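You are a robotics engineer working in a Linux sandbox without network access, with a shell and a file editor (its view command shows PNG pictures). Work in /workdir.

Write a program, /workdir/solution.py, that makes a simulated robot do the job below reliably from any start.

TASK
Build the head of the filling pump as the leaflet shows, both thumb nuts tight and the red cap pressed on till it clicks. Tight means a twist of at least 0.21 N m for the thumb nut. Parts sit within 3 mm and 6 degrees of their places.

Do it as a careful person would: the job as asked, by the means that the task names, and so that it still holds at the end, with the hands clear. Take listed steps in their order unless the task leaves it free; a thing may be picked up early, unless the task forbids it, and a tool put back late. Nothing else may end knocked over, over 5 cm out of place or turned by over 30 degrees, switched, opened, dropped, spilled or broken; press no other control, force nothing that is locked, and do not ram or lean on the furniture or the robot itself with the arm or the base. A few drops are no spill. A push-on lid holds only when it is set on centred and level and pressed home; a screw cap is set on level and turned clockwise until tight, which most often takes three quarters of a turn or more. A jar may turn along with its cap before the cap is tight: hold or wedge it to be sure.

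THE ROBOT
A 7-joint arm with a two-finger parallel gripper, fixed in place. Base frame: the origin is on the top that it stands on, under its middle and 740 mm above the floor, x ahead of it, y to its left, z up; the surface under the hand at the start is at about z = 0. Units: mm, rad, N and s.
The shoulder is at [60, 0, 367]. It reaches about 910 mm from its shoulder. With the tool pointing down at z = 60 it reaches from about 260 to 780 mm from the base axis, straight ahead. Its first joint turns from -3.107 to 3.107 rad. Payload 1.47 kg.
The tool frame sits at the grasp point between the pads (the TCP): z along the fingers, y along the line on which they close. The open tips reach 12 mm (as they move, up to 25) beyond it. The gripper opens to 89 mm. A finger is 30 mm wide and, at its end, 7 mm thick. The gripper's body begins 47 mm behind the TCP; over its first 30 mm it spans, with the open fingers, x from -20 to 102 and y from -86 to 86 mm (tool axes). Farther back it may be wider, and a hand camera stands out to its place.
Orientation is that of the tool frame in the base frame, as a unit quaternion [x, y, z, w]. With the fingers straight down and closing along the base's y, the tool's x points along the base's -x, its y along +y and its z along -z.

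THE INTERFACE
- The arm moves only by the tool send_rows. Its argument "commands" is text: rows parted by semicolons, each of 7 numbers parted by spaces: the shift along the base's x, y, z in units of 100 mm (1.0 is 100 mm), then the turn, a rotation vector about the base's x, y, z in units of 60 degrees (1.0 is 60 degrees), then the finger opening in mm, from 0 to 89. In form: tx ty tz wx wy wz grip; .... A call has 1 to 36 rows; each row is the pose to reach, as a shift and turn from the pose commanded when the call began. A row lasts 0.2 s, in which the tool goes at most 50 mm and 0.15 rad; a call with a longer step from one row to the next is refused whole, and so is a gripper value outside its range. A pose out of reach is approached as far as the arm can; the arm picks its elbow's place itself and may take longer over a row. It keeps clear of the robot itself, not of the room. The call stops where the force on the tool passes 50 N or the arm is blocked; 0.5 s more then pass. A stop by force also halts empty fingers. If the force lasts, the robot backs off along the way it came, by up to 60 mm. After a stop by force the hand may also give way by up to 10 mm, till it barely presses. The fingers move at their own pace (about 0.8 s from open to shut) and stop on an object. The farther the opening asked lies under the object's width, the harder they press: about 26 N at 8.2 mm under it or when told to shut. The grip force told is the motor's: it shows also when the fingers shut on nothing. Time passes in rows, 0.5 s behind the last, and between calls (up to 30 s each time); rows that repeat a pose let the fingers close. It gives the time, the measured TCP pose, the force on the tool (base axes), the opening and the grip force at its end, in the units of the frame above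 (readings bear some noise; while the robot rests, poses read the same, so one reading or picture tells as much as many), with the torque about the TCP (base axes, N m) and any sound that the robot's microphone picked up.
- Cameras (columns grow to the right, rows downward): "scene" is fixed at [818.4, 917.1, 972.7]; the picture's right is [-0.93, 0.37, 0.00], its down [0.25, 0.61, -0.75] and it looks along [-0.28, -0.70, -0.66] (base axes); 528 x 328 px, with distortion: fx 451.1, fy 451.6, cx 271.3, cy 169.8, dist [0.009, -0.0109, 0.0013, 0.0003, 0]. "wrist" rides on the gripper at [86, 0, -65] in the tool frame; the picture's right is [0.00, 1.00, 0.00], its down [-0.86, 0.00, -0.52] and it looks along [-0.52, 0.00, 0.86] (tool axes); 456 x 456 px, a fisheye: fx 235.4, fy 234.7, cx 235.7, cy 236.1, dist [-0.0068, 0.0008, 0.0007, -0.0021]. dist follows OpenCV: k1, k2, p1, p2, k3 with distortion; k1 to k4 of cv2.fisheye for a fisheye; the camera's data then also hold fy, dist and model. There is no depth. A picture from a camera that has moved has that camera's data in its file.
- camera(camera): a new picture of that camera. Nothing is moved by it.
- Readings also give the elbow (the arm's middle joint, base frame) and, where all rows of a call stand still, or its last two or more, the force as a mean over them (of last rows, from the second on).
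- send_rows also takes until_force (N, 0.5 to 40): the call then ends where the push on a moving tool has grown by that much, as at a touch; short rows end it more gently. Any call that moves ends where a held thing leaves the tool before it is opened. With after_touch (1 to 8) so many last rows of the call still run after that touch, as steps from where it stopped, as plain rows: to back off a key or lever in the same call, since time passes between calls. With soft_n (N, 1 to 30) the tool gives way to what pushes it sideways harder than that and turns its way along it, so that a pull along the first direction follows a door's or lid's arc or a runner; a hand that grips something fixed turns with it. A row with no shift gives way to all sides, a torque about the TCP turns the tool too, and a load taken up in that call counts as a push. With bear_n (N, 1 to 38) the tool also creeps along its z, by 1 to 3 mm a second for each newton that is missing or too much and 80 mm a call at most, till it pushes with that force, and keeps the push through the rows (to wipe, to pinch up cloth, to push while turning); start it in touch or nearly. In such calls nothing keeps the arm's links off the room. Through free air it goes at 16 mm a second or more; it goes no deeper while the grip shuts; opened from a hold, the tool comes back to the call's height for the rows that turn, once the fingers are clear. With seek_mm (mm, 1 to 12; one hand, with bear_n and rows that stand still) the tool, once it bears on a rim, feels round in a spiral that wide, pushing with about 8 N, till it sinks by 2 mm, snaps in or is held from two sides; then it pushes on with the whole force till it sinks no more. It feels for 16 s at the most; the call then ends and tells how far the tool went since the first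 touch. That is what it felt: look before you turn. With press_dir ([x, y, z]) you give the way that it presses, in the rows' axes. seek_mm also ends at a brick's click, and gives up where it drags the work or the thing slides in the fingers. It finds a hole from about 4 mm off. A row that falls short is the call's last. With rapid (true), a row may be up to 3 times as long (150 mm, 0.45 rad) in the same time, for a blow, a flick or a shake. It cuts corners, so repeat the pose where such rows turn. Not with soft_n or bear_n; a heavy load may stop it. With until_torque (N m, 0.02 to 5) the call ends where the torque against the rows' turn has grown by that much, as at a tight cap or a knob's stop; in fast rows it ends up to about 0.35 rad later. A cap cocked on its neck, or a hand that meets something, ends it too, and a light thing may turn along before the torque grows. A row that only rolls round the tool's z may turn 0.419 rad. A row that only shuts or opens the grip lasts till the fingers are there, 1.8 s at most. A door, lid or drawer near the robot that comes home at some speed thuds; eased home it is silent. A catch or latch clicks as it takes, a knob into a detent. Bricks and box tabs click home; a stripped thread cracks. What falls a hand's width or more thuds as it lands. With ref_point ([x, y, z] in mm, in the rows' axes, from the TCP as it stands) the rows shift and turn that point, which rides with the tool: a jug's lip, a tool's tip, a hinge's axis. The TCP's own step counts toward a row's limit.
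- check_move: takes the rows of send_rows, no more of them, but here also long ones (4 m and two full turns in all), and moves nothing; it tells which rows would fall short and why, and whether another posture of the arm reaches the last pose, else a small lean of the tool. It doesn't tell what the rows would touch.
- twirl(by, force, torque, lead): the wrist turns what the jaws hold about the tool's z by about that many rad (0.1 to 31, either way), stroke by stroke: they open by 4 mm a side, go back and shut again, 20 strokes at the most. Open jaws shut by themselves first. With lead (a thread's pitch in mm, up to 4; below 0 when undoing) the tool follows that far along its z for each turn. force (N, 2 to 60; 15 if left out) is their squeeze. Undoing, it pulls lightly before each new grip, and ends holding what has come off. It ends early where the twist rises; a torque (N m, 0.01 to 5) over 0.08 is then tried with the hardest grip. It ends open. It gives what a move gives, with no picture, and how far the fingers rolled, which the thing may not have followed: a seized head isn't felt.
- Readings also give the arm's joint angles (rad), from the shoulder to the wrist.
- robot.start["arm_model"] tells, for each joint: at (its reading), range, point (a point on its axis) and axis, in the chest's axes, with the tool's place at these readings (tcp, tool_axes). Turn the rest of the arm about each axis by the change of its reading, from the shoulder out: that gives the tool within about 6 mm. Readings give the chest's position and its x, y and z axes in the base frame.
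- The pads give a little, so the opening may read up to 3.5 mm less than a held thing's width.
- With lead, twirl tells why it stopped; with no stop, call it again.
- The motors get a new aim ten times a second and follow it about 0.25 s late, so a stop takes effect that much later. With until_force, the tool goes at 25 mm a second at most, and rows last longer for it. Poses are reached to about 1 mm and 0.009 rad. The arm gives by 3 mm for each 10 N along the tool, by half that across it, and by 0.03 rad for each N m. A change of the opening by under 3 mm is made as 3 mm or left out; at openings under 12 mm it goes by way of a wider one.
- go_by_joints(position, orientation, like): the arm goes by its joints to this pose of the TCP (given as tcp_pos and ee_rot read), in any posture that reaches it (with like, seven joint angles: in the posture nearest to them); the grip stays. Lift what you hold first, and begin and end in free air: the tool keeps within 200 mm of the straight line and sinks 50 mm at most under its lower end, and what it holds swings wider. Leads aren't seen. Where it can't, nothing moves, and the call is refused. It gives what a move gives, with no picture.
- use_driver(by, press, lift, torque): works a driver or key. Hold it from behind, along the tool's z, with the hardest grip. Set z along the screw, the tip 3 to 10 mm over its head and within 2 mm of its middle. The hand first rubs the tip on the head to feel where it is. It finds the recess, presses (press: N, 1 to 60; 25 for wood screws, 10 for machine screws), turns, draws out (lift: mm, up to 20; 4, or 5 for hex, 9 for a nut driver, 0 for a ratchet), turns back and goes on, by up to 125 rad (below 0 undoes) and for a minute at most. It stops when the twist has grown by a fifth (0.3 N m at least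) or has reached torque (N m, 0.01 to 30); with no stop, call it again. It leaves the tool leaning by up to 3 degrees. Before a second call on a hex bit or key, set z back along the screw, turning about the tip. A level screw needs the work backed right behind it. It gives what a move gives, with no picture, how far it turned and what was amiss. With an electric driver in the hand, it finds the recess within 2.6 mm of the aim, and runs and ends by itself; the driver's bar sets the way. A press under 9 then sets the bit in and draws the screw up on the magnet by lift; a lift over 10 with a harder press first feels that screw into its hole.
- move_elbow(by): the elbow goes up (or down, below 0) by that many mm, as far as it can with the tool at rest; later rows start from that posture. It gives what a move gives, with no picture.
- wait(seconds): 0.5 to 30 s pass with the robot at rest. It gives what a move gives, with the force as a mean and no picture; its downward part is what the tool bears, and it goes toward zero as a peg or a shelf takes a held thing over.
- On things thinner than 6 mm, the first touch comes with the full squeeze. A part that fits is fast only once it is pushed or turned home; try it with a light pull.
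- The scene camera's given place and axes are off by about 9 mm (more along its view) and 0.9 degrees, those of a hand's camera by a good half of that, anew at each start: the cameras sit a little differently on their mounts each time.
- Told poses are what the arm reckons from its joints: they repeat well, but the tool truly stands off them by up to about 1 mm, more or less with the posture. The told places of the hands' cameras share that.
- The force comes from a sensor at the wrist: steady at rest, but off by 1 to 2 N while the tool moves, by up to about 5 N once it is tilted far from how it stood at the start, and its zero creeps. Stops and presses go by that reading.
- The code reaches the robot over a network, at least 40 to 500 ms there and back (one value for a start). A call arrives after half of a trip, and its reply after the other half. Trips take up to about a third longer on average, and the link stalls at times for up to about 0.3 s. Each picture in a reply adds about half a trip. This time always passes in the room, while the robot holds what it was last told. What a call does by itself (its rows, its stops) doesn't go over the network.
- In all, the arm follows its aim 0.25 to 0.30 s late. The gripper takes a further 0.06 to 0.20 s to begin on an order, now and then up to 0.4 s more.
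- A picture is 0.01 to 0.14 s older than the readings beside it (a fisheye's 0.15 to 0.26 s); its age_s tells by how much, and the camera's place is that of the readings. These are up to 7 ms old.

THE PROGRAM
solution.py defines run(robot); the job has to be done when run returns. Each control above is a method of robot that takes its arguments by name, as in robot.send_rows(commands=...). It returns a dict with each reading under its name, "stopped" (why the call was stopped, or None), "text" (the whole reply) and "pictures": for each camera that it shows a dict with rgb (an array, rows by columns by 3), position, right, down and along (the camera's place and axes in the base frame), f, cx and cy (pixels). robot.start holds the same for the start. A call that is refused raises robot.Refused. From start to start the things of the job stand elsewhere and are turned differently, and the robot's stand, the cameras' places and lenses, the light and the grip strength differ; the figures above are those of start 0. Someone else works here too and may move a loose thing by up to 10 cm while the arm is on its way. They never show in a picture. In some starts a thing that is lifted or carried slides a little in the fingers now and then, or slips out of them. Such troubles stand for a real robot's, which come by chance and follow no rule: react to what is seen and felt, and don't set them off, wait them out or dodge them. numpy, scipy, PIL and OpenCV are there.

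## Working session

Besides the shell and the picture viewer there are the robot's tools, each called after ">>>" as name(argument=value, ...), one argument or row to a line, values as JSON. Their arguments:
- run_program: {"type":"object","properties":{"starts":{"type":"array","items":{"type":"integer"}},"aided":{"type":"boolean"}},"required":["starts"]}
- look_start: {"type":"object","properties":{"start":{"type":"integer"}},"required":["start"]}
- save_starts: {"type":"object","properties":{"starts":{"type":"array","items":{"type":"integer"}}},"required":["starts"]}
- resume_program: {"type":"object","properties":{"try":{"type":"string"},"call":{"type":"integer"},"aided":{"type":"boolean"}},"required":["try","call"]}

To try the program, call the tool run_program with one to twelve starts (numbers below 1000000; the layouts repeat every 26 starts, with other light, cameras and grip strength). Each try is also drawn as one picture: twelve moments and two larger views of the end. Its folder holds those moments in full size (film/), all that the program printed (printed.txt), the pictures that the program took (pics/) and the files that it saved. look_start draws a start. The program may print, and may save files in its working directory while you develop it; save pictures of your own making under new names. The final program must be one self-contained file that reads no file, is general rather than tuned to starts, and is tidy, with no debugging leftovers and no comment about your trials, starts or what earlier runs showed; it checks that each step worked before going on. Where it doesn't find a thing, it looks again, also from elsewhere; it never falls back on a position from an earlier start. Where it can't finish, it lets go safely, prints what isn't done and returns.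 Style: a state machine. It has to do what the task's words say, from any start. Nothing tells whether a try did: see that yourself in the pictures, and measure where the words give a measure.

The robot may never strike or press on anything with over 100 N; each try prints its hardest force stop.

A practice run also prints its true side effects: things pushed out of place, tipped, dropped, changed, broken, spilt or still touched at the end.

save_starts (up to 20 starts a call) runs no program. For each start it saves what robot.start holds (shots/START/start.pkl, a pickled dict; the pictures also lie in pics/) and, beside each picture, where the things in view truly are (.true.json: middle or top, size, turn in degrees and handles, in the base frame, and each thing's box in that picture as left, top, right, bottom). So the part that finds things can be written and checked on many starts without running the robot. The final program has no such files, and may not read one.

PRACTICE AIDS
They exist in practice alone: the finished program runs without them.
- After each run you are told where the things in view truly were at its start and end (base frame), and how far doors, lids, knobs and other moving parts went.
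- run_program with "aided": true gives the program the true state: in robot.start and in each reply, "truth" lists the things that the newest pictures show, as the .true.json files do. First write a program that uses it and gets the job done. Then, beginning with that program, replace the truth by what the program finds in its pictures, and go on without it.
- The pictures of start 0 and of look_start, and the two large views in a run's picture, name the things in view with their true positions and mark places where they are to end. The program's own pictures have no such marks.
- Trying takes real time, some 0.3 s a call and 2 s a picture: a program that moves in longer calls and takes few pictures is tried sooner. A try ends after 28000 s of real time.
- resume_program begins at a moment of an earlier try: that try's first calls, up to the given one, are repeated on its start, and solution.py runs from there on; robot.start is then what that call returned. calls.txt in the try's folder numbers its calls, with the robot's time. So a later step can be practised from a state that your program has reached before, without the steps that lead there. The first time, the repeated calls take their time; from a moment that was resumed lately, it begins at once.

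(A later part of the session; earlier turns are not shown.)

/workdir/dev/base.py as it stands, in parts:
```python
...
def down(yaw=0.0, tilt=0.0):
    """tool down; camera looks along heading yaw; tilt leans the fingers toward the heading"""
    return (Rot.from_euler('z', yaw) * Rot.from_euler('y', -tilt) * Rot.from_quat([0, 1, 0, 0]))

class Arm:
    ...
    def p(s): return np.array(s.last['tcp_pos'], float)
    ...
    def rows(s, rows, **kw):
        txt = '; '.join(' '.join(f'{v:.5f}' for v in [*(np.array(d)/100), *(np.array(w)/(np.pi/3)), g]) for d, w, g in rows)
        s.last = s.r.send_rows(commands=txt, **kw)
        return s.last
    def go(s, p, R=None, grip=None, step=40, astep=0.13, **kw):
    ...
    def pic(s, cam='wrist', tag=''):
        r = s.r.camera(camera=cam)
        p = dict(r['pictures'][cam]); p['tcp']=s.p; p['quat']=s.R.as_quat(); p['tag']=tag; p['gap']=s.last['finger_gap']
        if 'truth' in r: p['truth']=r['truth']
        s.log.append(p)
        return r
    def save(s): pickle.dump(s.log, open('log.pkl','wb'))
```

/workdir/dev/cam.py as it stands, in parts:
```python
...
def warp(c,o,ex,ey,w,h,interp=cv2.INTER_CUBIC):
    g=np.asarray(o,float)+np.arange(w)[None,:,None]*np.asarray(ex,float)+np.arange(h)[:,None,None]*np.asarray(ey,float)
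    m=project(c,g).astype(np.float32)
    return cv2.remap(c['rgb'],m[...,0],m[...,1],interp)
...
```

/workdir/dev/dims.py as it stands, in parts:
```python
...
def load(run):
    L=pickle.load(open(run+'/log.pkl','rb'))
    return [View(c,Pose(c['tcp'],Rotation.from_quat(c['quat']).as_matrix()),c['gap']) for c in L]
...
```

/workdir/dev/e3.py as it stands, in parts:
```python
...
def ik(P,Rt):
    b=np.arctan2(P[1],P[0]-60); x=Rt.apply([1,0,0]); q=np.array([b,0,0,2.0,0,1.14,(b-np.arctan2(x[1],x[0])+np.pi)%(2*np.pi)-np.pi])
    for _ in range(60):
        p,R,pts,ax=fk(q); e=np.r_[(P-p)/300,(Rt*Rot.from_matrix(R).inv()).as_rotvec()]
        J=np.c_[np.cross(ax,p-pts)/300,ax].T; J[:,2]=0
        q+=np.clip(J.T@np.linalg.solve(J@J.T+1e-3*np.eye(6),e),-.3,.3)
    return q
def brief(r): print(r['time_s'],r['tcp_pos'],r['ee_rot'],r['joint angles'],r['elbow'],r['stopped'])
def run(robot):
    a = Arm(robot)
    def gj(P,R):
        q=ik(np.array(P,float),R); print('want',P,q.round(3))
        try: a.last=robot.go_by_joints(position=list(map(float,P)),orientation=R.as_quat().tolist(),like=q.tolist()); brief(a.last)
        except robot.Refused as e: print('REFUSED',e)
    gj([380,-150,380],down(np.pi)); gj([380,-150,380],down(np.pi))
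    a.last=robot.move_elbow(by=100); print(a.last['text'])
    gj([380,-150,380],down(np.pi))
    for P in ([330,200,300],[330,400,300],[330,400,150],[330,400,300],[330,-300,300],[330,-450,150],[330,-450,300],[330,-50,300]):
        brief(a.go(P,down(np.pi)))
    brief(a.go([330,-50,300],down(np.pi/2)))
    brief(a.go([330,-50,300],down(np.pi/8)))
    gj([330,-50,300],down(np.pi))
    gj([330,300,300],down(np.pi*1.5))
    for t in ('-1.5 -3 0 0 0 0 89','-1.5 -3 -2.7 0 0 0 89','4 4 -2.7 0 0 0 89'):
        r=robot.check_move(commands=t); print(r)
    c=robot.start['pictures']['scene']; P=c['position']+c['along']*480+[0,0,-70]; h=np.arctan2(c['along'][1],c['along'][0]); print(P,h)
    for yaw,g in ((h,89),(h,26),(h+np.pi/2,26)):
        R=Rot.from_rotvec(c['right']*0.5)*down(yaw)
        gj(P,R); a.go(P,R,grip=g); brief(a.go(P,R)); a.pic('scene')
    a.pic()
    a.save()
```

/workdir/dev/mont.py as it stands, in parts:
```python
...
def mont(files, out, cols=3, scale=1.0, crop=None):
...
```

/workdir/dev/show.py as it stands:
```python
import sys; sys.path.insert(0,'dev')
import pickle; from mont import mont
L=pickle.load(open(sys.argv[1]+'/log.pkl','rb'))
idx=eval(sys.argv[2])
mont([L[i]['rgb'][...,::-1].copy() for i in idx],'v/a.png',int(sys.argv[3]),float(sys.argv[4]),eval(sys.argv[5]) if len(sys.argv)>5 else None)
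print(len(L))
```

>>> run_program(
  starts=[24],
)

```text
start 24: the program ran to its end; ended at 50 s after 32 calls; force stops 0; side effects: none; picture: runs/006_start24/film.png
truly, at the start (base frame, mm): roller pin middle [360.0, 232.0, 26.0], turned -116.0 degrees; pump roller middle [257.0, 306.0, 11.0], turned 175.0 degrees; roller pin middle [342.0, 196.0, 26.0], turned -116.0 degrees; pump roller middle [532.0, 291.0, 11.0], turned 45.0 degrees; roller pin middle [324.0, 160.0, 26.0], turned -116.0 degrees; pump roller middle [427.0, 103.0, 11.0], turned -129.0 degrees; rotor star middle [439.0, 343.0, 9.0], turned -137.0 degrees; curved track middle [177.0, -253.0, 29.0], turned -90.0 degrees; tube guide middle [188.0, 75.0, 21.0], turned -62.0 degrees; pump cover middle [412.0, -334.0, 10.0], turned -105.0 degrees; thumb nut middle [309.0, -514.0, 8.0], turned 177.0 degrees; thumb nut middle [586.0, -426.0, 8.0], turned -44.0 degrees; shaft cap middle [337.0, -469.0, 10.0], turned 173.0 degrees
truly, at the end (base frame, mm): roller pin middle [360.0, 232.0, 26.0], turned -116.0 degrees; pump roller middle [257.0, 306.0, 11.0], turned 175.0 degrees; roller pin middle [342.0, 196.0, 26.0], turned -116.0 degrees; pump roller middle [532.0, 291.0, 11.0], turned 45.0 degrees; roller pin middle [324.0, 160.0, 26.0], turned -116.0 degrees; pump roller middle [427.0, 103.0, 11.0], turned -129.0 degrees; rotor star middle [439.0, 343.0, 9.0], turned -137.0 degrees; curved track middle [177.0, -253.0, 29.0], turned -90.0 degrees; tube guide middle [188.0, 75.0, 21.0], turned -62.0 degrees; pump cover middle [412.0, -334.0, 10.0], turned -105.0 degrees; thumb nut middle [309.0, -514.0, 8.0], turned 177.0 degrees; thumb nut middle [586.0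, -426.0, 8.0], turned -44.0 degrees; shaft cap middle [337.0, -469.0, 10.0], turned 173.0 degrees
one
want [330, 300, 300] [ 0.838 -0.188  0.     2.323  0.     1.007 -0.733]
37.9 [329.9, 300.5, 299.9] [0.706, 0.708, -0.001, -0.001] [0.813, -0.187, 0.024, 2.323, 0.007, 1.007, -0.742] [57.1, -1.1, 665.1] None
{'stopped': None, 'text': "would fall short: row 1 (row 1: the arm would meet the robot's body; short by 51.0 mm and 0.0 rad; no clear posture reaches the last pose from here; it does with the tool turned by [0.0, 0.524, 0.0] rad about the base axes)", 'would fall short': "row 1 (row 1: the arm would meet the robot's body; short by 51.0 mm and 0.0 rad; no clear posture reaches the last pose from here; it does with the tool turned by [0.0, 0.524, 0.0] rad about the base axes)", 'pictures': {}}
{'stopped': None, 'text': 'would fall short: row 1 (row 1: joint 4 at its end (1 is at the shoulder); short by 93.0 mm and 0.0 rad; no clear posture reaches the last pose from here)', 'would fall short': 'row 1 (row 1: joint 4 at its end (1 is at the shoulder); short by 93.0 mm and 0.0 rad; no clear posture reaches the last pose from here)', 'pictures': {}}
{'stopped': None, 'text': 'would fall short: row 1 (row 1: the arm is stretched; short by 272.0 mm and 0.0 rad; no clear posture reaches the last pose from here)', 'would fall short': 'row 1 (row 1: the arm is stretched; short by 272.0 mm and 0.0 rad; no clear posture reaches the last pose from here)', 'pictures': {}}
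[169.988 235.288 466.964] -0.7193766098028523
want [169.988 235.288 466.964] [ 1.528 -0.536  0.     2.159 -0.397  1.828 -0.936]
40.0 [169.9, 234.9, 465.9] [0.343, 0.906, -0.084, 0.232] [1.48, -0.543, 0.033, 2.168, -0.386, 1.813, -0.949] [49.0, -105.9, 645.0] None
41.6 [170.4, 236.0, 467.2] [0.337, 0.908, -0.088, 0.234] [1.482, -0.534, 0.035, 2.161, -0.391, 1.819, -0.96] [49.0, -103.2, 646.0] None
want [169.988 235.288 466.964] [ 1.528 -0.536  0.     2.159 -0.397  1.828 -0.936]
42.7 [170.1, 235.0, 466.2] [0.342, 0.907, -0.088, 0.23] [1.478, -0.539, 0.033, 2.164, -0.384, 1.817, -0.955] [49.0, -104.8, 645.1] None
44.8 [170.3, 235.6, 466.7] [0.337, 0.909, -0.086, 0.23] [1.48, -0.539, 0.031, 2.164, -0.386, 1.815, -0.963] [48.9, -105.1, 644.9] None
want [169.988 235.288 466.964] [ 1.528 -0.536  0.     2.159 -0.397  1.828 -2.507]
47.6 [170.0, 235.1, 466.7] [-0.399, 0.883, -0.224, 0.101] [1.524, -0.538, 0.002, 2.161, -0.394, 1.826, -2.508] [54.9, -105.1, 646.1] None
49.3 [170.5, 235.9, 467.3] [-0.399, 0.883, -0.224, 0.101] [1.522, -0.534, 0.002, 2.157, -0.394, 1.827, -2.508] [54.9, -104.0, 646.0] None
```

```bash
cd /workdir; d=$(ls -d runs/*start24 | tail -1); head -c 3000 $d/printed.txt; python3 dev/show.py $d "[0,1,2]" 3 1.2
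```

```text
want [380, -150, 380] [-0.438 -0.424  0.     2.299 -0.     1.266 -0.438]
4.0 [379.4, -149.6, 379.6] [1.0, 0.001, 0.0, 0.003] [-0.435, -0.428, -0.002, 2.304, -0.005, 1.264, -0.436] [-7.1, 31.1, 654.9] None
want [380, -150, 380] [-0.438 -0.424  0.     2.299 -0.     1.266 -0.438]
4.9 [379.5, -149.8, 379.6] [1.0, 0.0, 0.0, 0.002] [-0.435, -0.426, -0.002, 2.304, -0.005, 1.264, -0.435] [-7.0, 31.1, 656.0] None
time_s: 5.8
tcp_pos: [379.5, -149.7, 379.6]
ee_rot: [1.0, 0.0, 0.0, 0.002]
ft_force: [0.0, -0.3, 0.3]
torque: [0.05, 0.0, 0.0]
finger_gap: 88.7
finger_force: 0.0
joint angles: [-0.435, -0.426, -0.002, 2.304, -0.005, 1.264, -0.435]
elbow: [-7.0, 31.1, 656.0]
out of reach, approached as far as the arm can: row 1
chest position: [-0.0, -0.1, 367.2]
chest axes: [[1.0, 0.0, 0.0], [0.0, 1.0, 0.0], [0.0, 0.0, 1.0]]
want [380, -150, 380] [-0.438 -0.424  0.     2.299 -0.     1.266 -0.438]
6.7 [379.4, -149.8, 379.6] [1.0, 0.0, 0.0, 0.002] [-0.435, -0.426, -0.002, 2.304, -0.005, 1.264, -0.435] [-7.0, 31.1, 656.0] None
10.1 [331.4, 199.6, 300.4] [1.0, 0.0, -0.001, -0.002] [-0.112, -0.553, 0.674, 2.52, 0.38, 1.101, 0.307] [-54.9, 45.9, 638.1] None
11.9 [329.4, 400.0, 300.7] [1.0, 0.0, 0.002, 0.003] [-0.188, 0.195, 1.229, 2.03, -0.218, 1.058, 1.143] [142.1, 35.0, 651.1] None
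13.4 [329.0, 400.2, 149.4] [1.0, 0.001, -0.001, -0.001] [0.094, 0.517, 0.906, 2.159, -0.609, 0.742, 1.403] [228.1, 57.1, 606.1] None
14.9 [330.8, 399.4, 299.7] [1.0, 0.0, 0.0, -0.001] [-0.199, 0.192, 1.23, 2.037, -0.208, 1.047, 1.131] [140.8, 33.8, 651.0] None
20.0 [330.0, -298.8, 300.1] [1.0, 0.0, -0.001, -0.001] [-0.621, -0.194, -0.206, 2.325, -0.045, 1.009, -0.799] [49.0, -5.2, 663.9] None
21.8 [330.9, -450.6, 150.4] [1.0, 0.0, -0.001, -0.002] [-0.777, 0.452, -0.267, 2.005, 0.178, 0.71, -1.154] [174.0, -130.9, 609.0] None
24.0 [329.4, -449.7, 298.6] [1.0, 0.0, 0.002, 0.002] [-0.74, 0.211, -0.314, 1.876, 0.077, 1.061, -1.086] [130.2, -85.7, 642.8] None
26.6 [329.4, -49.6, 300.0] [1.0, -0.001, 0.0, 0.004] [-0.403, -0.698, 0.206, 2.707, 0.138, 1.124, -0.304] [-72.9, 68.0, 625.0] None
29.9 [330.8, -51.1, 300.4] [-0.705, 0.709, -0.001, 0.001] [-0.757, -0.773, 0.504, 2.69, 0.375, 1.182, 1.047] [-46.9, 136.9, 609.1] None
32.5 [329.6, -49.9, 300.4] [-0.196, 0.981, -0.004, 0.0] [-0.888, -0.841, 0.616, 2.684, 0.469, 1.23, 2.135] [-36.0, 166.8, 594.0] None
want [330, -50, 300] [-0.183 -0.679  0.     2.705  0.     1.115 -0.183]
35.9 [330.0, -49.9, 299.7] [1.0, -0.001, 0.0, 0.001] [-0.187, -0.677, 0.003, 2.705, 0.002, 1.114, -0.183] [-79.9, 26.9, 628.2] None
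want [330, 300, 300] [ 0.838 -0.188  0.     2.323  0.     1.007 -0.733]
37.9 [329.9, 300.5, 299.9] [0.706, 0.708, -0.001, -0.001] [0.813, -0.187, 0.024, 2.323, 0.007, 1.007, -0.742] [57.1, -1.1, 665.1] None
{'stopped': None, 'text': "would fall short: row 1 (row 1: the arm would meet the robot's body; short by 51.0 mm and 0.0 rad; no clear posture reaches the last pose from here; it does with the tool turned by [0.0, 0.524, 0.0] rad about the ba4
```

View /workdir/v/a.png

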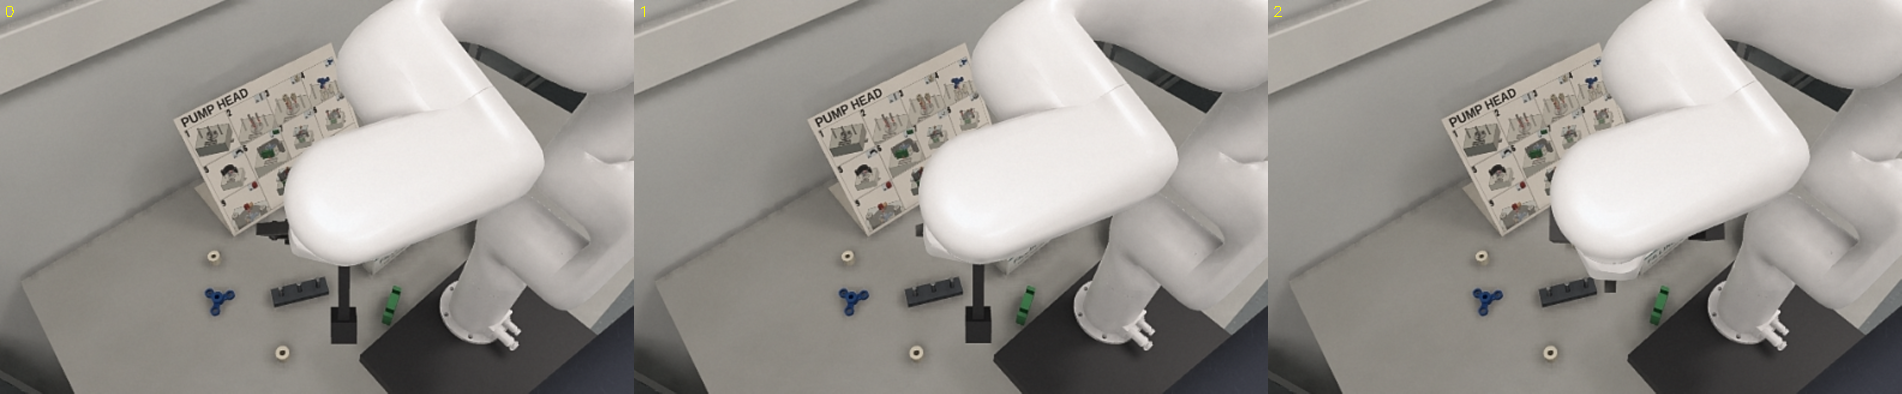

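```bash
cd /workdir; python3 - <<'E'
s=open('dev/e3.py').read()
i=s.index("    gj([380,-150,380],down(np.pi)); gj")
s=s[:i]+'''    gj([380,-150,420],down(np.pi))
    c=robot.start['pictures']['scene']; P=c['position']+c['along']*500+c['down']*100
    z=c['down']; r=c['right']; al=c['along']
    for x,g in ((al,89),(al,26),(r,26)):
        R=Rot.from_matrix(np.c_[x,np.cross(z,x),z])
        gj(P,R); a.go(P,R,grip=g); brief(a.go(P,R)); a.pic('scene')
    a.save()
'''
open('dev/e4.py','w').write(s)
E
cat dev/base.py dev/e4.py > solution.py
```

```text
(no output)
```

>>> run_program(
  starts=[24],
)

```text
start 24: the program ran to its end; ended at 19 s after 13 calls; force stops 0; side effects: none; picture: runs/007_start24/film.png
truly, at the start (base frame, mm): roller pin middle [360.0, 232.0, 26.0], turned -116.0 degrees; pump roller middle [257.0, 306.0, 11.0], turned 175.0 degrees; roller pin middle [342.0, 196.0, 26.0], turned -116.0 degrees; pump roller middle [532.0, 291.0, 11.0], turned 45.0 degrees; roller pin middle [324.0, 160.0, 26.0], turned -116.0 degrees; pump roller middle [427.0, 103.0, 11.0], turned -129.0 degrees; rotor star middle [439.0, 343.0, 9.0], turned -137.0 degrees; curved track middle [177.0, -253.0, 29.0], turned -90.0 degrees; tube guide middle [188.0, 75.0, 21.0], turned -62.0 degrees; pump cover middle [412.0, -334.0, 10.0], turned -105.0 degrees; thumb nut middle [309.0, -514.0, 8.0], turned 177.0 degrees; thumb nut middle [586.0, -426.0, 8.0], turned -44.0 degrees; shaft cap middle [337.0, -469.0, 10.0], turned 173.0 degrees
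truly, at the end (base frame, mm): roller pin middle [360.0, 232.0, 26.0], turned -116.0 degrees; pump roller middle [257.0, 306.0, 11.0], turned 175.0 degrees; roller pin middle [342.0, 196.0, 26.0], turned -116.0 degrees; pump roller middle [532.0, 291.0, 11.0], turned 45.0 degrees; roller pin middle [324.0, 160.0, 26.0], turned -116.0 degrees; pump roller middle [427.0, 103.0, 11.0], turned -129.0 degrees; rotor star middle [439.0, 343.0, 9.0], turned -137.0 degrees; tube guide middle [188.0, 75.0, 21.0], turned -62.0 degrees; pump cover middle [412.0, -334.0, 10.0], turned -105.0 degrees; thumb nut middle [309.0, -514.0, 8.0], turned 177.0 degrees; thumb nut middle [586.0, -426.0, 8.0], turned -44.0 degrees; shaft cap middle [337.0, -469.0, 10.0], turned 173.0 degrees
want [380, -150, 420] [-0.438 -0.427  0.     2.187 -0.     1.381 -0.438]
4.0 [380.0, -150.0, 419.9] [1.0, -0.002, 0.0, 0.0] [-0.419, -0.426, -0.016, 2.187, -0.007, 1.381, -0.428] [-7.1, 29.1, 655.9] None
want [119.01 279.95 460.76] [ 0.608 -0.78   0.     2.531  0.89   1.652  1.28 ]
6.8 [118.5, 280.2, 461.2] [0.838, -0.316, -0.417, -0.158] [0.588, -0.784, 0.014, 2.532, 0.899, 1.658, 1.276] [-81.9, -93.9, 611.1] None
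8.4 [119.3, 280.0, 460.3] [0.837, -0.316, -0.417, -0.159] [0.586, -0.784, 0.012, 2.534, 0.897, 1.66, 1.272] [-82.0, -92.9, 612.1] None
want [119.01 279.95 460.76] [ 0.608 -0.78   0.     2.531  0.89   1.652  1.28 ]
9.5 [119.3, 280.0, 460.4] [0.837, -0.316, -0.417, -0.159] [0.586, -0.784, 0.012, 2.534, 0.897, 1.66, 1.272] [-82.0, -92.9, 612.1] None
11.6 [119.2, 280.0, 460.7] [0.838, -0.314, -0.418, -0.156] [0.588, -0.777, 0.012, 2.527, 0.895, 1.663, 1.271] [-79.9, -93.0, 613.0] None
want [119.01 279.95 460.76] [ 0.608 -0.78   0.     2.531  0.89   1.652 -3.433]
17.5 [119.0, 279.8, 460.9] [-0.369, 0.816, 0.407, -0.182] [1.396, -0.96, -0.496, 2.595, 0.524, 1.264, -3.056] [47.0, -215.1, 573.0] None
19.2 [118.7, 279.8, 460.7] [-0.369, 0.816, 0.406, -0.182] [1.447, -0.984, -0.525, 2.601, 0.487, 1.241, -3.021] [58.9, -221.1, 566.8] None
```

```bash
cd /workdir; d=$(ls -d runs/*start24 | tail -1); cat > dev/t6.py <<E
import sys; sys.path.insert(0,'dev')
from cam import *; import pickle; from mont import mont
from scipy.spatial.transform import Rotation as Rot
L=pickle.load(open('$d/log.pkl','rb')); ims=[]
for c,ax in zip(L,(1,1,0)):
    R=Rot.from_quat(c['quat']).as_matrix(); res=0.5
    im=warp(c,c['tcp']-R[:,ax]*130-R[:,2]*280,R[:,ax]*res,R[:,2]*res,521,661)[...,::-1].copy()
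    im=(255*(im/255.)**0.7).astype(np.uint8)
    for k in range(-120,121,20): cv2.line(im,(260+2*k,0),(260+2*k,660),(0,200,255) if k==0 else (200,150,0),1)
    for k in range(-280,41,20): cv2.line(im,(0,560+2*k),(520,560+2*k),(0,200,255) if k%100==0 else (200,150,0),1)
    ims.append(im)
mont(ims,'v/a.png',3,1)
E
python3 dev/t6.py
```

```text
(no output)
```

View /workdir/v/a.png

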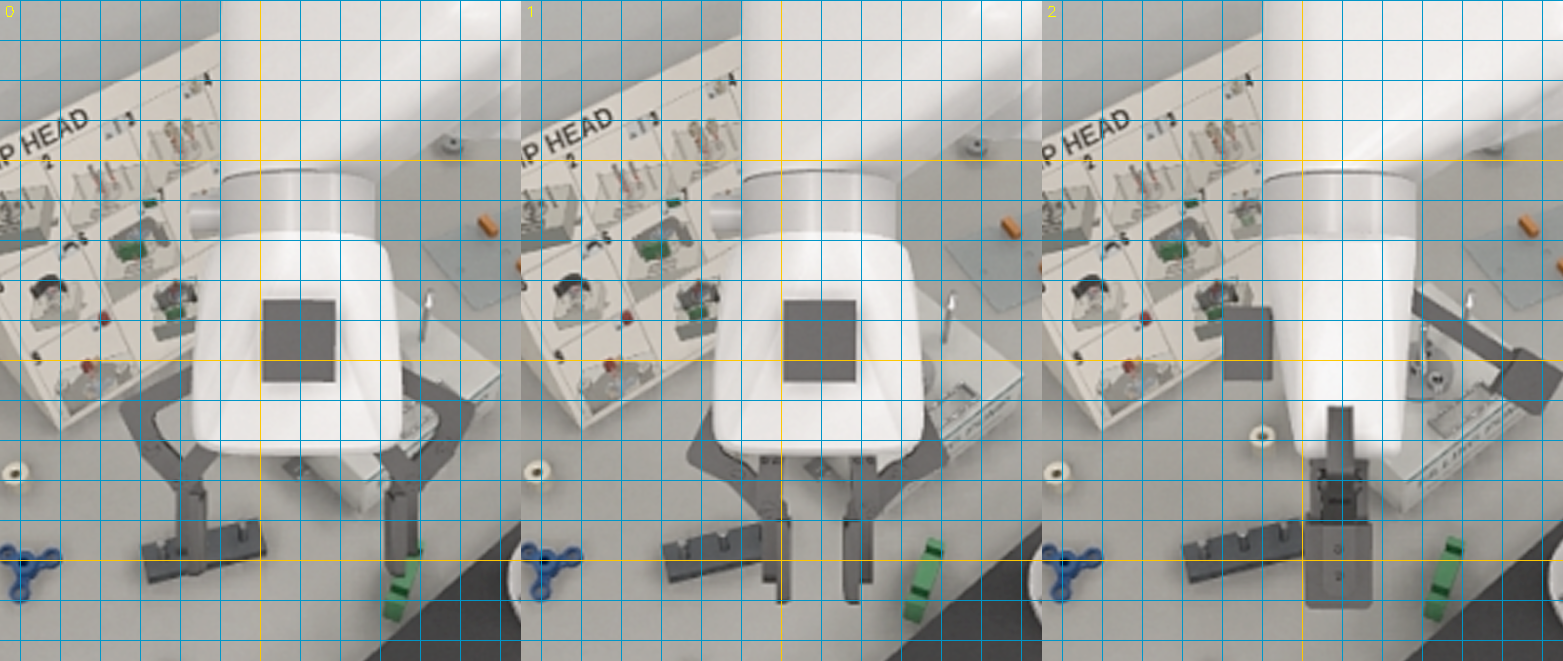

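```bash
cd /workdir
cat > dev/e5h.py <<'E'
def tip(g): return 12+np.sqrt(55**2-((g-18)/2)**2)-42.04
HX,HY,HA=355.2,50.17,-1.565
def H(x,y): return np.array([HX+x*np.cos(HA)-y*np.sin(HA),HY+x*np.sin(HA)+y*np.cos(HA)])
def brief(tag,r):
    ex={k:v for k,v in r.items() if k not in ('stopped','text','time_s','tcp_pos','ee_rot','ft_force','torque','finger_gap','finger_force','joint angles','elbow',"joints allow a turn about the tool's z of",'chest position','chest axes','truth','pictures')}
    print(tag,r['time_s'],r['tcp_pos'],r['ee_rot'],'F',r['ft_force'],'T',r['torque'],'gap',r['finger_gap'],r['finger_force'],r['stopped'],ex)
class Bot(Arm):
    def gj(a,P,R):
        q=ik(np.array(P,float),R); a.last=a.r.go_by_joints(position=list(map(float,P)),orientation=R.as_quat().tolist(),like=q.tolist())
    def hand(a,g):
        a.grip=g; return a.rows([(np.zeros(3),np.zeros(3),g)]*2)
    def dz(a,d,step=20,**kw):
        n=int(np.ceil(abs(d)/step)); return a.rows([(np.array([0,0,d*k/n]),np.zeros(3),a.grip) for k in range(1,n+1)],**kw)
    def pick(a,xy,yaw,w,ztip,op=14):
        R=down(yaw); z=ztip+tip(w); a.dz(max(1,230-a.p[2]),40); a.gj([*xy,230],R); a.go([*xy,z+45],R,grip=w+op)
        brief('above',a.go([*xy,z+25],R,step=10)); a.pic(tag='pre')
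        brief('down',a.dz(z-a.p[2],5,until_force=8)); brief('grip',a.hand(max(0,w-10))); z=a.p[2]; brief('lift',a.dz(40,10)); a.pic(tag='held'); return z
    def place(a,xy,yaw,zrim,zseat,w,force=8):
        R=down(yaw); a.dz(max(1,240-a.p[2]),40); a.gj([*xy,240],R); a.go([*xy,zrim+12],R,step=20); brief('over',a.go([*xy,zrim+4],R,step=4)); a.pic(tag='over')
        print('   want',xy,zrim,zseat)
        brief('in',a.dz(zseat-4-a.p[2],3,until_force=force))
        if a.p[2]>zseat+3:
            brief('seek',a.rows([(np.zeros(3),np.zeros(3),a.grip)]*3,bear_n=10,seek_mm=4)); print(a.last['text'][-500:])
    def release(a,w):
        brief('open',a.hand(w+6)); brief('up',a.dz(40,10)); a.pic(tag='after')
E
cat > dev/e5.py <<'E'
def run(robot):
    a=Bot(robot); r=np.radians
    try:
        for (xy,ang) in zip(([321.2,224.5],[316.2,264.3],[311.2,304]),(30,150,-90)):
            z=a.pick(xy,r(-83-90),10,30)
            t=H(26*np.cos(r(ang)),26*np.sin(r(ang))); y=HA+r(ang)+(np.pi if ang!=-90 else 0)
            a.place(t,y,z-4+86,z-4+76,10); a.release(10)
        for (xy,ang) in zip(([245,360],[390,432],[507,247]),(30,150,-90)):
            z=a.pick(xy,r(200),26,6)
            t=H(26*np.cos(r(ang)),26*np.sin(r(ang))); y=HA+r(ang)+(np.pi if ang!=-90 else 0)
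            a.place(t,y,z+120,z+86,26); a.release(26)
    finally: a.save()
E
sed -n '1,12p' dev/e3.py > dev/ik.py; tail -3 dev/ik.py; echo "    return q" >> dev/ik.py; cat dev/base.py dev/ik.py dev/e5h.py dev/e5.py > solution.py; python3 -m py_compile solution.py
```

```text
        p,R,pts,ax=fk(q); e=np.r_[(P-p)/300,(Rt*Rot.from_matrix(R).inv()).as_rotvec()]
        J=np.c_[np.cross(ax,p-pts)/300,ax].T; J[:,2]=0
        q+=np.clip(J.T@np.linalg.solve(J@J.T+1e-3*np.eye(6),e),-.3,.3)
```

>>> run_program(
  starts=[20],
)

```text
start 20: the program ran to its end; ended at 183 s after 110 calls; force stops 0; side effects: none; picture: runs/008_start20/film.png
truly, at the start (base frame, mm): roller pin middle [311.0, 304.0, 26.0], turned -83.0 degrees; pump roller middle [507.0, 247.0, 11.0], turned 44.0 degrees; roller pin middle [316.0, 264.0, 26.0], turned -83.0 degrees; pump roller middle [390.0, 432.0, 11.0], turned -107.0 degrees; roller pin middle [321.0, 224.0, 26.0], turned -83.0 degrees; pump roller middle [245.0, 360.0, 11.0], turned -50.0 degrees; rotor star middle [321.0, 532.0, 9.0], turned -62.0 degrees; curved track middle [242.0, -129.0, 29.0], turned -76.0 degrees; tube guide middle [424.0, 180.0, 21.0], turned -152.0 degrees; pump cover middle [425.0, -198.0, 10.0], turned 75.0 degrees; thumb nut middle [385.0, -420.0, 8.0], turned -85.0 degrees; thumb nut middle [541.0, -347.0, 8.0], turned 25.0 degrees; shaft cap middle [462.0, -338.0, 10.0], turned 11.0 degrees; leaflet middle [644.0, 50.0, 133.0], turned -90.0 degrees
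truly, at the end (base frame, mm): pump roller middle [330.0, 50.0, 97.0], turned 23.0 degrees; roller pin middle [368.0, 72.0, 97.0], turned -14.0 degrees; pump roller middle [368.0, 73.0, 97.0], turned -67.0 degrees; roller pin middle [368.0, 27.0, 97.0], turned -150.0 degrees; pump roller middle [369.0, 27.0, 97.0], turned -130.0 degrees; rotor star middle [321.0, 532.0, 9.0], turned -62.0 degrees; curved track middle [242.0, -129.0, 29.0], turned -76.0 degrees; tube guide middle [424.0, 180.0, 21.0], turned -152.0 degrees; pump cover middle [425.0, -198.0, 10.0], turned 75.0 degrees; thumb nut middle [385.0, -420.0, 8.0], turned -85.0 degrees; thumb nut middle [541.0, -347.0, 8.0], turned 25.0 degrees; shaft cap middle [462.0, -338.0, 10.0], turned 11.0 degrees; pin block middle [316.0, 264.0, 8.0], turned -83.0 degrees; leaflet middle [644.0, 50.0, 133.0], turned -90.0 degrees
77, 0.001, -0.001] F [-0.6, -0.2, 0.3] T [0.03, -0.07, 0.01] gap 25.6 25.6 None {'mean force': [-0.55, -0.24, 0.15]}
lift 140.5 [389.4, 432.0, 70.4] [0.984, 0.177, 0.0, -0.001] F [-0.3, -0.6, -0.5] T [0.09, -0.04, 0.0] gap 25.6 25.1 None {}
over 149.6 [368.4, 73.2, 155.3] [0.864, 0.504, 0.004, 0.001] F [0.2, -0.5, 0.0] T [0.08, 0.03, 0.0] gap 25.6 25.3 None {}
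   want [368.06926843  72.76163408] 151.2 117.2
in 153.7 [367.9, 71.8, 117.0] [0.864, 0.504, 0.004, 0.001] F [-0.5, -1.7, 1.2] T [0.06, -0.02, 0.0] gap 25.6 26.1 stopped in row 15: the force on the tool changed by as much as was asked; the commanded pose now lies on the row's line, as far along as the tool got {'stopped in row 15': "the force on the tool changed by as much as was asked; the commanded pose now lies on the row's line, as far along as the tool got"}
open 155.1 [368.1, 73.2, 116.9] [0.864, 0.504, 0.003, 0.001] F [-0.3, -0.2, 0.1] T [0.03, -0.03, 0.01] gap 31.7 0.1 None {'mean force': [-0.21, -0.67, 0.17]}
up 156.6 [367.8, 73.5, 157.2] [0.864, 0.504, 0.004, 0.001] F [-0.4, -0.6, -0.5] T [0.08, -0.06, -0.01] gap 31.7 0.0 None {}
above 163.4 [507.0, 247.5, 56.0] [0.985, 0.175, 0.001, 0.001] F [0.1, -0.2, 0.1] T [0.03, 0.02, 0.01] gap 39.7 0.0 None {}
down 165.6 [506.6, 247.3, 30.3] [0.985, 0.175, 0.001, 0.001] F [-0.2, -0.7, 0.2] T [0.1, -0.03, 0.0] gap 39.7 0.0 None {}
grip 167.2 [506.7, 247.3, 30.6] [0.985, 0.175, 0.001, 0.001] F [-0.2, -0.9, 0.5] T [0.13, -0.03, 0.0] gap 25.6 25.5 None {'mean force': [-0.21, -0.85, 0.32]}
lift 168.7 [506.3, 246.9, 70.8] [0.985, 0.175, -0.001, 0.002] F [-0.4, -0.8, -0.2] T [0.1, -0.02, 0.0] gap 25.6 25.2 None {}
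over 175.5 [329.1, 50.0, 154.8] [1.0, 0.004, 0.002, 0.003] F [-0.4, -0.7, 0.2] T [0.1, -0.05, 0.0] gap 25.6 24.9 None {}
   want [329.20043677  50.01929635] 150.6 116.6
in 179.8 [329.2, 50.2, 116.4] [1.0, 0.004, 0.003, 0.003] F [-0.3, -0.8, 0.9] T [0.08, 0.04, 0.01] gap 25.6 25.0 stopped in row 15: the force on the tool changed by as much as was asked; the commanded pose now lies on the row's line, as far along as the tool got {'stopped in row 15': "the force on the tool changed by as much as was asked; the commanded pose now lies on the row's line, as far along as the tool got"}
open 181.1 [329.2, 50.2, 116.3] [1.0, 0.003, 0.003, 0.003] F [0.2, -0.5, 0.0] T [0.07, 0.04, 0.01] gap 31.7 0.0 None {'mean force': [0.12, -0.66, 0.11]}
up 182.7 [328.9, 50.4, 156.4] [1.0, 0.004, 0.003, 0.003] F [-0.1, -0.6, -0.1] T [0.08, 0.0, 0.01] gap 31.7 0.0 None {}
```

```bash
cd /workdir; d=$(ls -d runs/*start20 | tail -1); echo $d; cut -c1-220 $d/printed.txt | head -70
```

```text
runs/008_start20
above 8.2 [320.7, 223.3, 79.3] [0.998, 0.063, -0.001, 0.0] F [0.1, 0.0, -0.2] T [0.0, 0.02, 0.0] gap 24.3 0.1 None {}
down 10.3 [321.1, 224.0, 54.8] [0.998, 0.063, -0.001, 0.0] F [-0.1, 0.2, -0.2] T [-0.04, -0.02, 0.01] gap 24.3 0.0 None {}
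grip 11.8 [321.1, 223.9, 54.8] [0.998, 0.063, -0.001, 0.0] F [0.0, 0.3, -0.2] T [-0.04, -0.01, 0.01] gap 9.9 27.4 None {'mean force': [-0.07, 0.27, -0.12]}
lift 13.4 [321.1, 223.6, 95.2] [0.998, 0.063, -0.001, 0.0] F [-0.1, -0.7, -0.3] T [0.11, -0.02, 0.0] gap 9.9 28.0 None {}
over 20.0 [368.6, 27.7, 141.1] [0.868, -0.497, 0.0, 0.0] F [-0.2, -0.2, -0.4] T [0.03, -0.03, 0.0] gap 9.9 28.1 None {}
   want [368.33029481  27.72906958] 136.8 126.8
in 22.5 [368.6, 28.1, 125.8] [0.868, -0.497, 0.0, 0.0] F [-0.4, 0.0, 0.2] T [0.0, -0.03, 0.0] gap 9.9 28.1 stopped in row 7: the force on the tool changed by as much as was asked; the commanded pose now lies on the row's
open 23.9 [368.6, 28.1, 125.8] [0.868, -0.497, 0.0, 0.0] F [-0.2, 0.0, -0.1] T [0.0, -0.02, 0.0] gap 15.7 0.1 None {'mean force': [-0.18, -0.03, -0.06]}
up 25.6 [368.4, 27.9, 166.4] [0.868, -0.497, 0.0, -0.001] F [0.0, -0.3, -0.4] T [0.04, 0.0, 0.0] gap 15.7 0.1 None {}
above 31.9 [315.6, 264.2, 79.5] [0.998, 0.062, 0.004, -0.002] F [0.1, 0.0, -0.3] T [0.01, 0.01, 0.01] gap 23.7 0.3 None {}
down 34.0 [315.8, 264.1, 55.0] [0.998, 0.062, 0.004, -0.002] F [-0.1, -0.4, 0.3] T [0.06, -0.03, -0.01] gap 23.7 0.1 None {}
grip 35.5 [315.5, 263.7, 54.6] [0.998, 0.062, 0.004, -0.002] F [-0.3, -0.2, -0.1] T [0.02, -0.03, 0.0] gap 9.9 27.3 None {'mean force': [-0.23, -0.31, 0.0]}
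lift 37.0 [315.4, 263.5, 94.7] [0.998, 0.062, 0.004, -0.002] F [-0.5, -0.2, -0.8] T [0.03, -0.07, 0.0] gap 9.9 27.9 None {}
over 44.6 [368.0, 72.7, 141.0] [0.866, 0.501, -0.001, 0.0] F [0.0, -0.2, -0.4] T [0.02, -0.01, 0.01] gap 9.9 27.9 None {}
   want [368.06926843  72.76163408] 136.6 126.6
in 46.7 [368.0, 72.4, 134.5] [0.866, 0.501, 0.0, 0.001] F [0.2, -1.6, 0.6] T [-0.06, -0.09, 0.0] gap 9.9 27.4 stopped in row 5: the force on the tool changed by as much as was asked; the commanded pose now lies on the ro
seek 64.9 [369.0, 69.7, 123.9] [0.868, 0.496, 0.004, -0.013] F [-3.7, 9.4, 7.1] T [0.39, 0.11, 0.01] gap 9.9 27.7 None {'mean force': [-0.48, -1.19, 6.9], 'the tool went since the first touch': [0.7, -2.2, -1.9]}
cp_pos: [369.0, 69.7, 123.9]
ee_rot: [0.868, 0.496, 0.004, -0.013]
ft_force: [-3.7, 9.4, 7.1]
mean force: [-0.48, -1.19, 6.9]
torque: [0.39, 0.11, 0.01]
finger_gap: 9.9
finger_force: 27.7
joint angles: [0.225, -0.028, -0.007, 2.796, 0.075, 0.375, -0.892]
elbow: [103.1, 10.1, 660.9]
joints allow a turn about the tool's z of: [3.84, -2.094]
the tool went since the first touch: [0.7, -2.2, -1.9]
chest position: [0.0, 0.1, 366.7]
chest axes: [[1.0, 0.0, 0.0001], [0.0, 1.0, 0.0], [-0.0001, 0.0, 1.0]]
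open 66.6 [368.8, 69.8, 123.9] [0.868, 0.497, 0.003, -0.014] F [-0.1, -0.2, -0.2] T [0.03, -0.02, 0.0] gap 15.7 0.0 None {'mean force': [-0.18, -0.04, 0.08]}
up 68.2 [369.0, 64.9, 161.0] [0.87, 0.493, 0.0, -0.008] F [-0.4, -0.2, 0.2] T [0.02, -0.05, 0.0] gap 15.7 0.1 None {}
above 75.0 [311.2, 304.3, 80.7] [0.998, 0.059, 0.003, 0.001] F [-0.3, -0.6, -0.6] T [0.09, -0.04, 0.0] gap 23.7 0.1 None {}
down 77.3 [311.4, 303.8, 54.6] [0.998, 0.059, 0.002, 0.001] F [-0.3, -0.3, 0.2] T [0.06, -0.05, 0.0] gap 23.7 0.1 None {}
grip 79.2 [311.0, 303.8, 54.6] [0.998, 0.059, 0.002, 0.001] F [-0.4, -0.2, 0.0] T [0.07, -0.04, 0.0] gap 9.9 28.1 None {'mean force': [-0.25, -0.24, 0.01]}
lift 80.8 [311.7, 303.6, 94.6] [0.998, 0.059, 0.002, 0.001] F [-0.3, -0.5, -0.3] T [0.08, -0.05, 0.0] gap 9.9 28.1 None {}
over 87.4 [329.9, 49.9, 140.9] [1.0, 0.002, -0.001, 0.0] F [-0.2, -0.6, -0.9] T [0.08, -0.03, 0.0] gap 9.9 28.0 None {}
   want [329.20043677  50.01929635] 136.6 126.6
in 89.5 [329.4, 49.7, 133.6] [1.0, 0.002, -0.001, 0.0] F [-0.9, -0.2, -0.5] T [-0.01, -0.06, 0.0] gap 9.9 27.6 stopped in row 5: the force on the tool changed by as much as was asked; the commanded pose now lies on the r
seek 97.3 [330.3, 48.7, 125.0] [1.0, 0.007, -0.001, -0.007] F [-0.6, 1.4, 0.4] T [0.13, -0.04, 0.0] gap 9.9 28.0 stopped in row 3: it sank and bears again, or is held from two sides; the commanded pose is now the measure
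: [-1.75, -0.3, 6.87]
torque: [0.13, -0.04, 0.0]
finger_gap: 9.9
finger_force: 28.0
joint angles: [0.182, -0.162, -0.007, 2.941, 0.038, 0.363, 0.126]
elbow: [65.1, 0.2, 665.0]
joints allow a turn about the tool's z of: [3.142, -4.014]
the tool went since the first touch: [0.9, -1.2, -0.3]
chest position: [0.0, 0.1, 366.7]
chest axes: [[1.0, 0.0, 0.0], [0.0, 1.0, 0.0], [0.0, 0.0, 1.0]]
stopped in row 3: it sank and bears again, or is held from two sides; the commanded pose is now the measured one
open 98.7 [330.2, 48.6, 125.0] [1.0, 0.007, -0.001, -0.008] F [-0.4, -0.4, 0.0] T [0.06, -0.07, 0.0] gap 15.7 0.1 None {'mean force': [-0.36, 0.0, -0.07]}
up 100.2 [329.7, 48.5, 165.5] [1.0, 0.007, 0.0, -0.008] F [-0.3, -0.5, -0.5] T [0.07, -0.04, 0.01] gap 15.7 0.1 None {}
above 107.9 [245.1, 360.0, 56.3] [0.985, 0.174, 0.001, 0.0] F [0.0, -0.6, 0.0] T [0.08, 0.0, 0.0] gap 39.7 0.1 None {}
down 110.2 [244.9, 360.3, 31.0] [0.985, 0.174, 0.002, 0.0] F [-0.2, -0.5, -0.3] T [0.07, -0.03, 0.0] gap 39.7 0.1 None {}
grip 111.8 [244.8, 360.3, 31.2] [0.985, 0.174, 0.002, 0.0] F [-0.1, -0.3, 0.3] T [0.05, -0.02, 0.01] gap 25.6 25.3 None {'mean force': [-0.19, -0.41, 0.08]}
lift 113.3 [245.2, 359.8, 70.5] [0.985, 0.174, 0.001, 0.0] F [-0.5, -0.5, -0.3] T [0.08, -0.07, 0.0] gap 25.6 25.0 None {}
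over 120.3 [368.0, 27.7, 155.0] [0.867, -0.498, 0.0, 0.0] F [-0.2, -0.4, -0.3] T [0.06, -0.03, 0.0] gap 25.6 24.5 None {}
   want [368.33029481  27.72906958] 151.2 117.2
in 124.5 [369.1, 27.5, 116.9] [0.867, -0.498, 0.0, 0.0] F [-0.2, -0.3, -0.4] T [0.05, -0.02, 0.0] gap 25.6 25.0 stopped in row 14: the force on the tool changed by as much as was asked; the commanded pose now lies on the
open 125.8 [368.3, 27.0, 116.7] [0.867, -0.498, 0.0, 0.0] F [-0.4, -0.5, -0.3] T [0.07, -0.06, 0.0] gap 31.7 0.1 None {'mean force': [-0.27, -0.37, -0.32]}
up 127.5 [368.1, 27.5, 156.7] [0.867, -0.498, 0.0, 0.0] F [-0.1, -0.7, -0.1] T [0.11, -0.01, 0.0] gap 31.7 0.1 None {}
above 135.3 [390.2, 432.9, 55.3] [0.984, 0.177, 0.001, -0.001] F [-0.3, -0.4, 0.2] T [0.05, -0.04, 0.0] gap 39.7 0.1 None {}
down 137.4 [389.5, 432.4, 31.1] [0.984, 0.177, 0.001, -0.001] F [-0.6, -0.3, 0.0] T [0.04, -0.08, 0.01] gap 39.7 0.0 None {}
grip 139.0 [389.4, 432.3, 31.2] [0.984, 0.177, 0.001, -0.001] F [-0.6, -0.2, 0.3] T [0.03, -0.07, 0.01] gap 25.6 25.6 None {'mean force': [-0.55, -0.24, 0.15]}
lift 140.5 [389.4, 432.0, 70.4] [0.984, 0.177, 0.0, -0.001] F [-0.3, -0.6, -0.5] T [0.09, -0.04, 0.0] gap 25.6 25.1 None {}
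over 149.6 [368.4, 73.2, 155.3] [0.864, 0.504, 0.004, 0.001] F [0.2, -0.5, 0.0] T [0.08, 0.03, 0.0] gap 25.6 25.3 None {}
   want [368.06926843  72.76163408] 151.2 117.2
in 153.7 [367.9, 71.8, 117.0] [0.864, 0.504, 0.004, 0.001] F [-0.5, -1.7, 1.2] T [0.06, -0.02, 0.0] gap 25.6 26.1 stopped in row 15: the force on the tool changed by as much as was asked; the commanded pose now lies on t
open 155.1 [368.1, 73.2, 116.9] [0.864, 0.504, 0.003, 0.001] F [-0.3, -0.2, 0.1] T [0.03, -0.03, 0.01] gap 31.7 0.1 None {'mean force': [-0.21, -0.67, 0.17]}
```

```bash
cd /workdir
cat > dev/e6.py <<'E'
def place2(a,xy,yaw,zrim,zseat,force=8,soft=2):
    R=down(yaw); a.dz(max(1,260-a.p[2]),40); a.gj([*xy,260],R); a.go([*xy,zrim+12],R,step=20); brief('over',a.go([*xy,zrim+4],R,step=4)); a.pic(tag='over')
    print('   want',xy,zrim,zseat)
    for k in range(3):
        try: brief('in',a.dz(zseat-4-a.p[2],3,until_force=force,soft_n=soft))
        except a.r.Refused as e: print(e); brief('in',a.dz(zseat-4-a.p[2],3,until_force=force))
        if a.p[2]<zseat+2: return
    a.pic(tag='stuck')
    brief('seek',a.rows([(np.zeros(3),np.zeros(3),a.grip)]*3,bear_n=10,seek_mm=3))
    brief('in',a.dz(zseat-4-a.p[2],3,until_force=force))
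def run(robot):
    a=Bot(robot); r=np.radians; u=lambda t:np.array([np.cos(t),np.sin(t)])
    try:
        A=r(-61.5); z=a.pick(np.array([326.7,535.1])+9*u(A+r(30)),A+r(30)+np.pi,24,9.5)
        place2(a,H(0,0)+9*u(HA+r(30)),HA+r(30)+np.pi,z+150,z+108); a.release(24)
        A=r(-75.6); z=a.pick(np.array([220.3,-134.3])+48.5*u(A+r(90)),A+np.pi,17,40)
        place2(a,H(0,48.5),HA+np.pi,z+151,z+70); a.release(17)
        A=r(-151.3); z=a.pick(np.array([424,180])-10*u(A),A,18,30,op=8)
        place2(a,H(-10,-64),HA,z+79,z+70); a.release(18)
        A=r(75.1); z=a.pick(np.array([425,-198])-41*u(A+r(90)),A+r(90),11,6)
        place2(a,H(0,41),HA-r(90),z+151,z+128); a.release(11)
        z=a.pick([385,-420],r(140),29.5,5)
        place2(a,H(66,0),r(90),z+151,z+149,force=5)
        for k in range(3):
            a.last=robot.twirl(by=12,lead=1.25,torque=0.3); brief('twirl',a.last); a.pic(tag='twirl')
    finally: a.save()
E
cat dev/base.py dev/ik.py dev/e5h.py dev/e6.py > solution.py; sed -i "s/print(tag,r\['time_s'\]\(.*\)r\['stopped'\],ex)/print(tag,r['time_s']\1(r['stopped'] or '')[:70],{k:v for k,v in ex.items() if not k.startswith('stopped in')})/" solution.py dev/e5h.py; python3 -m py_compile solution.py
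```

```text
(no output)
```

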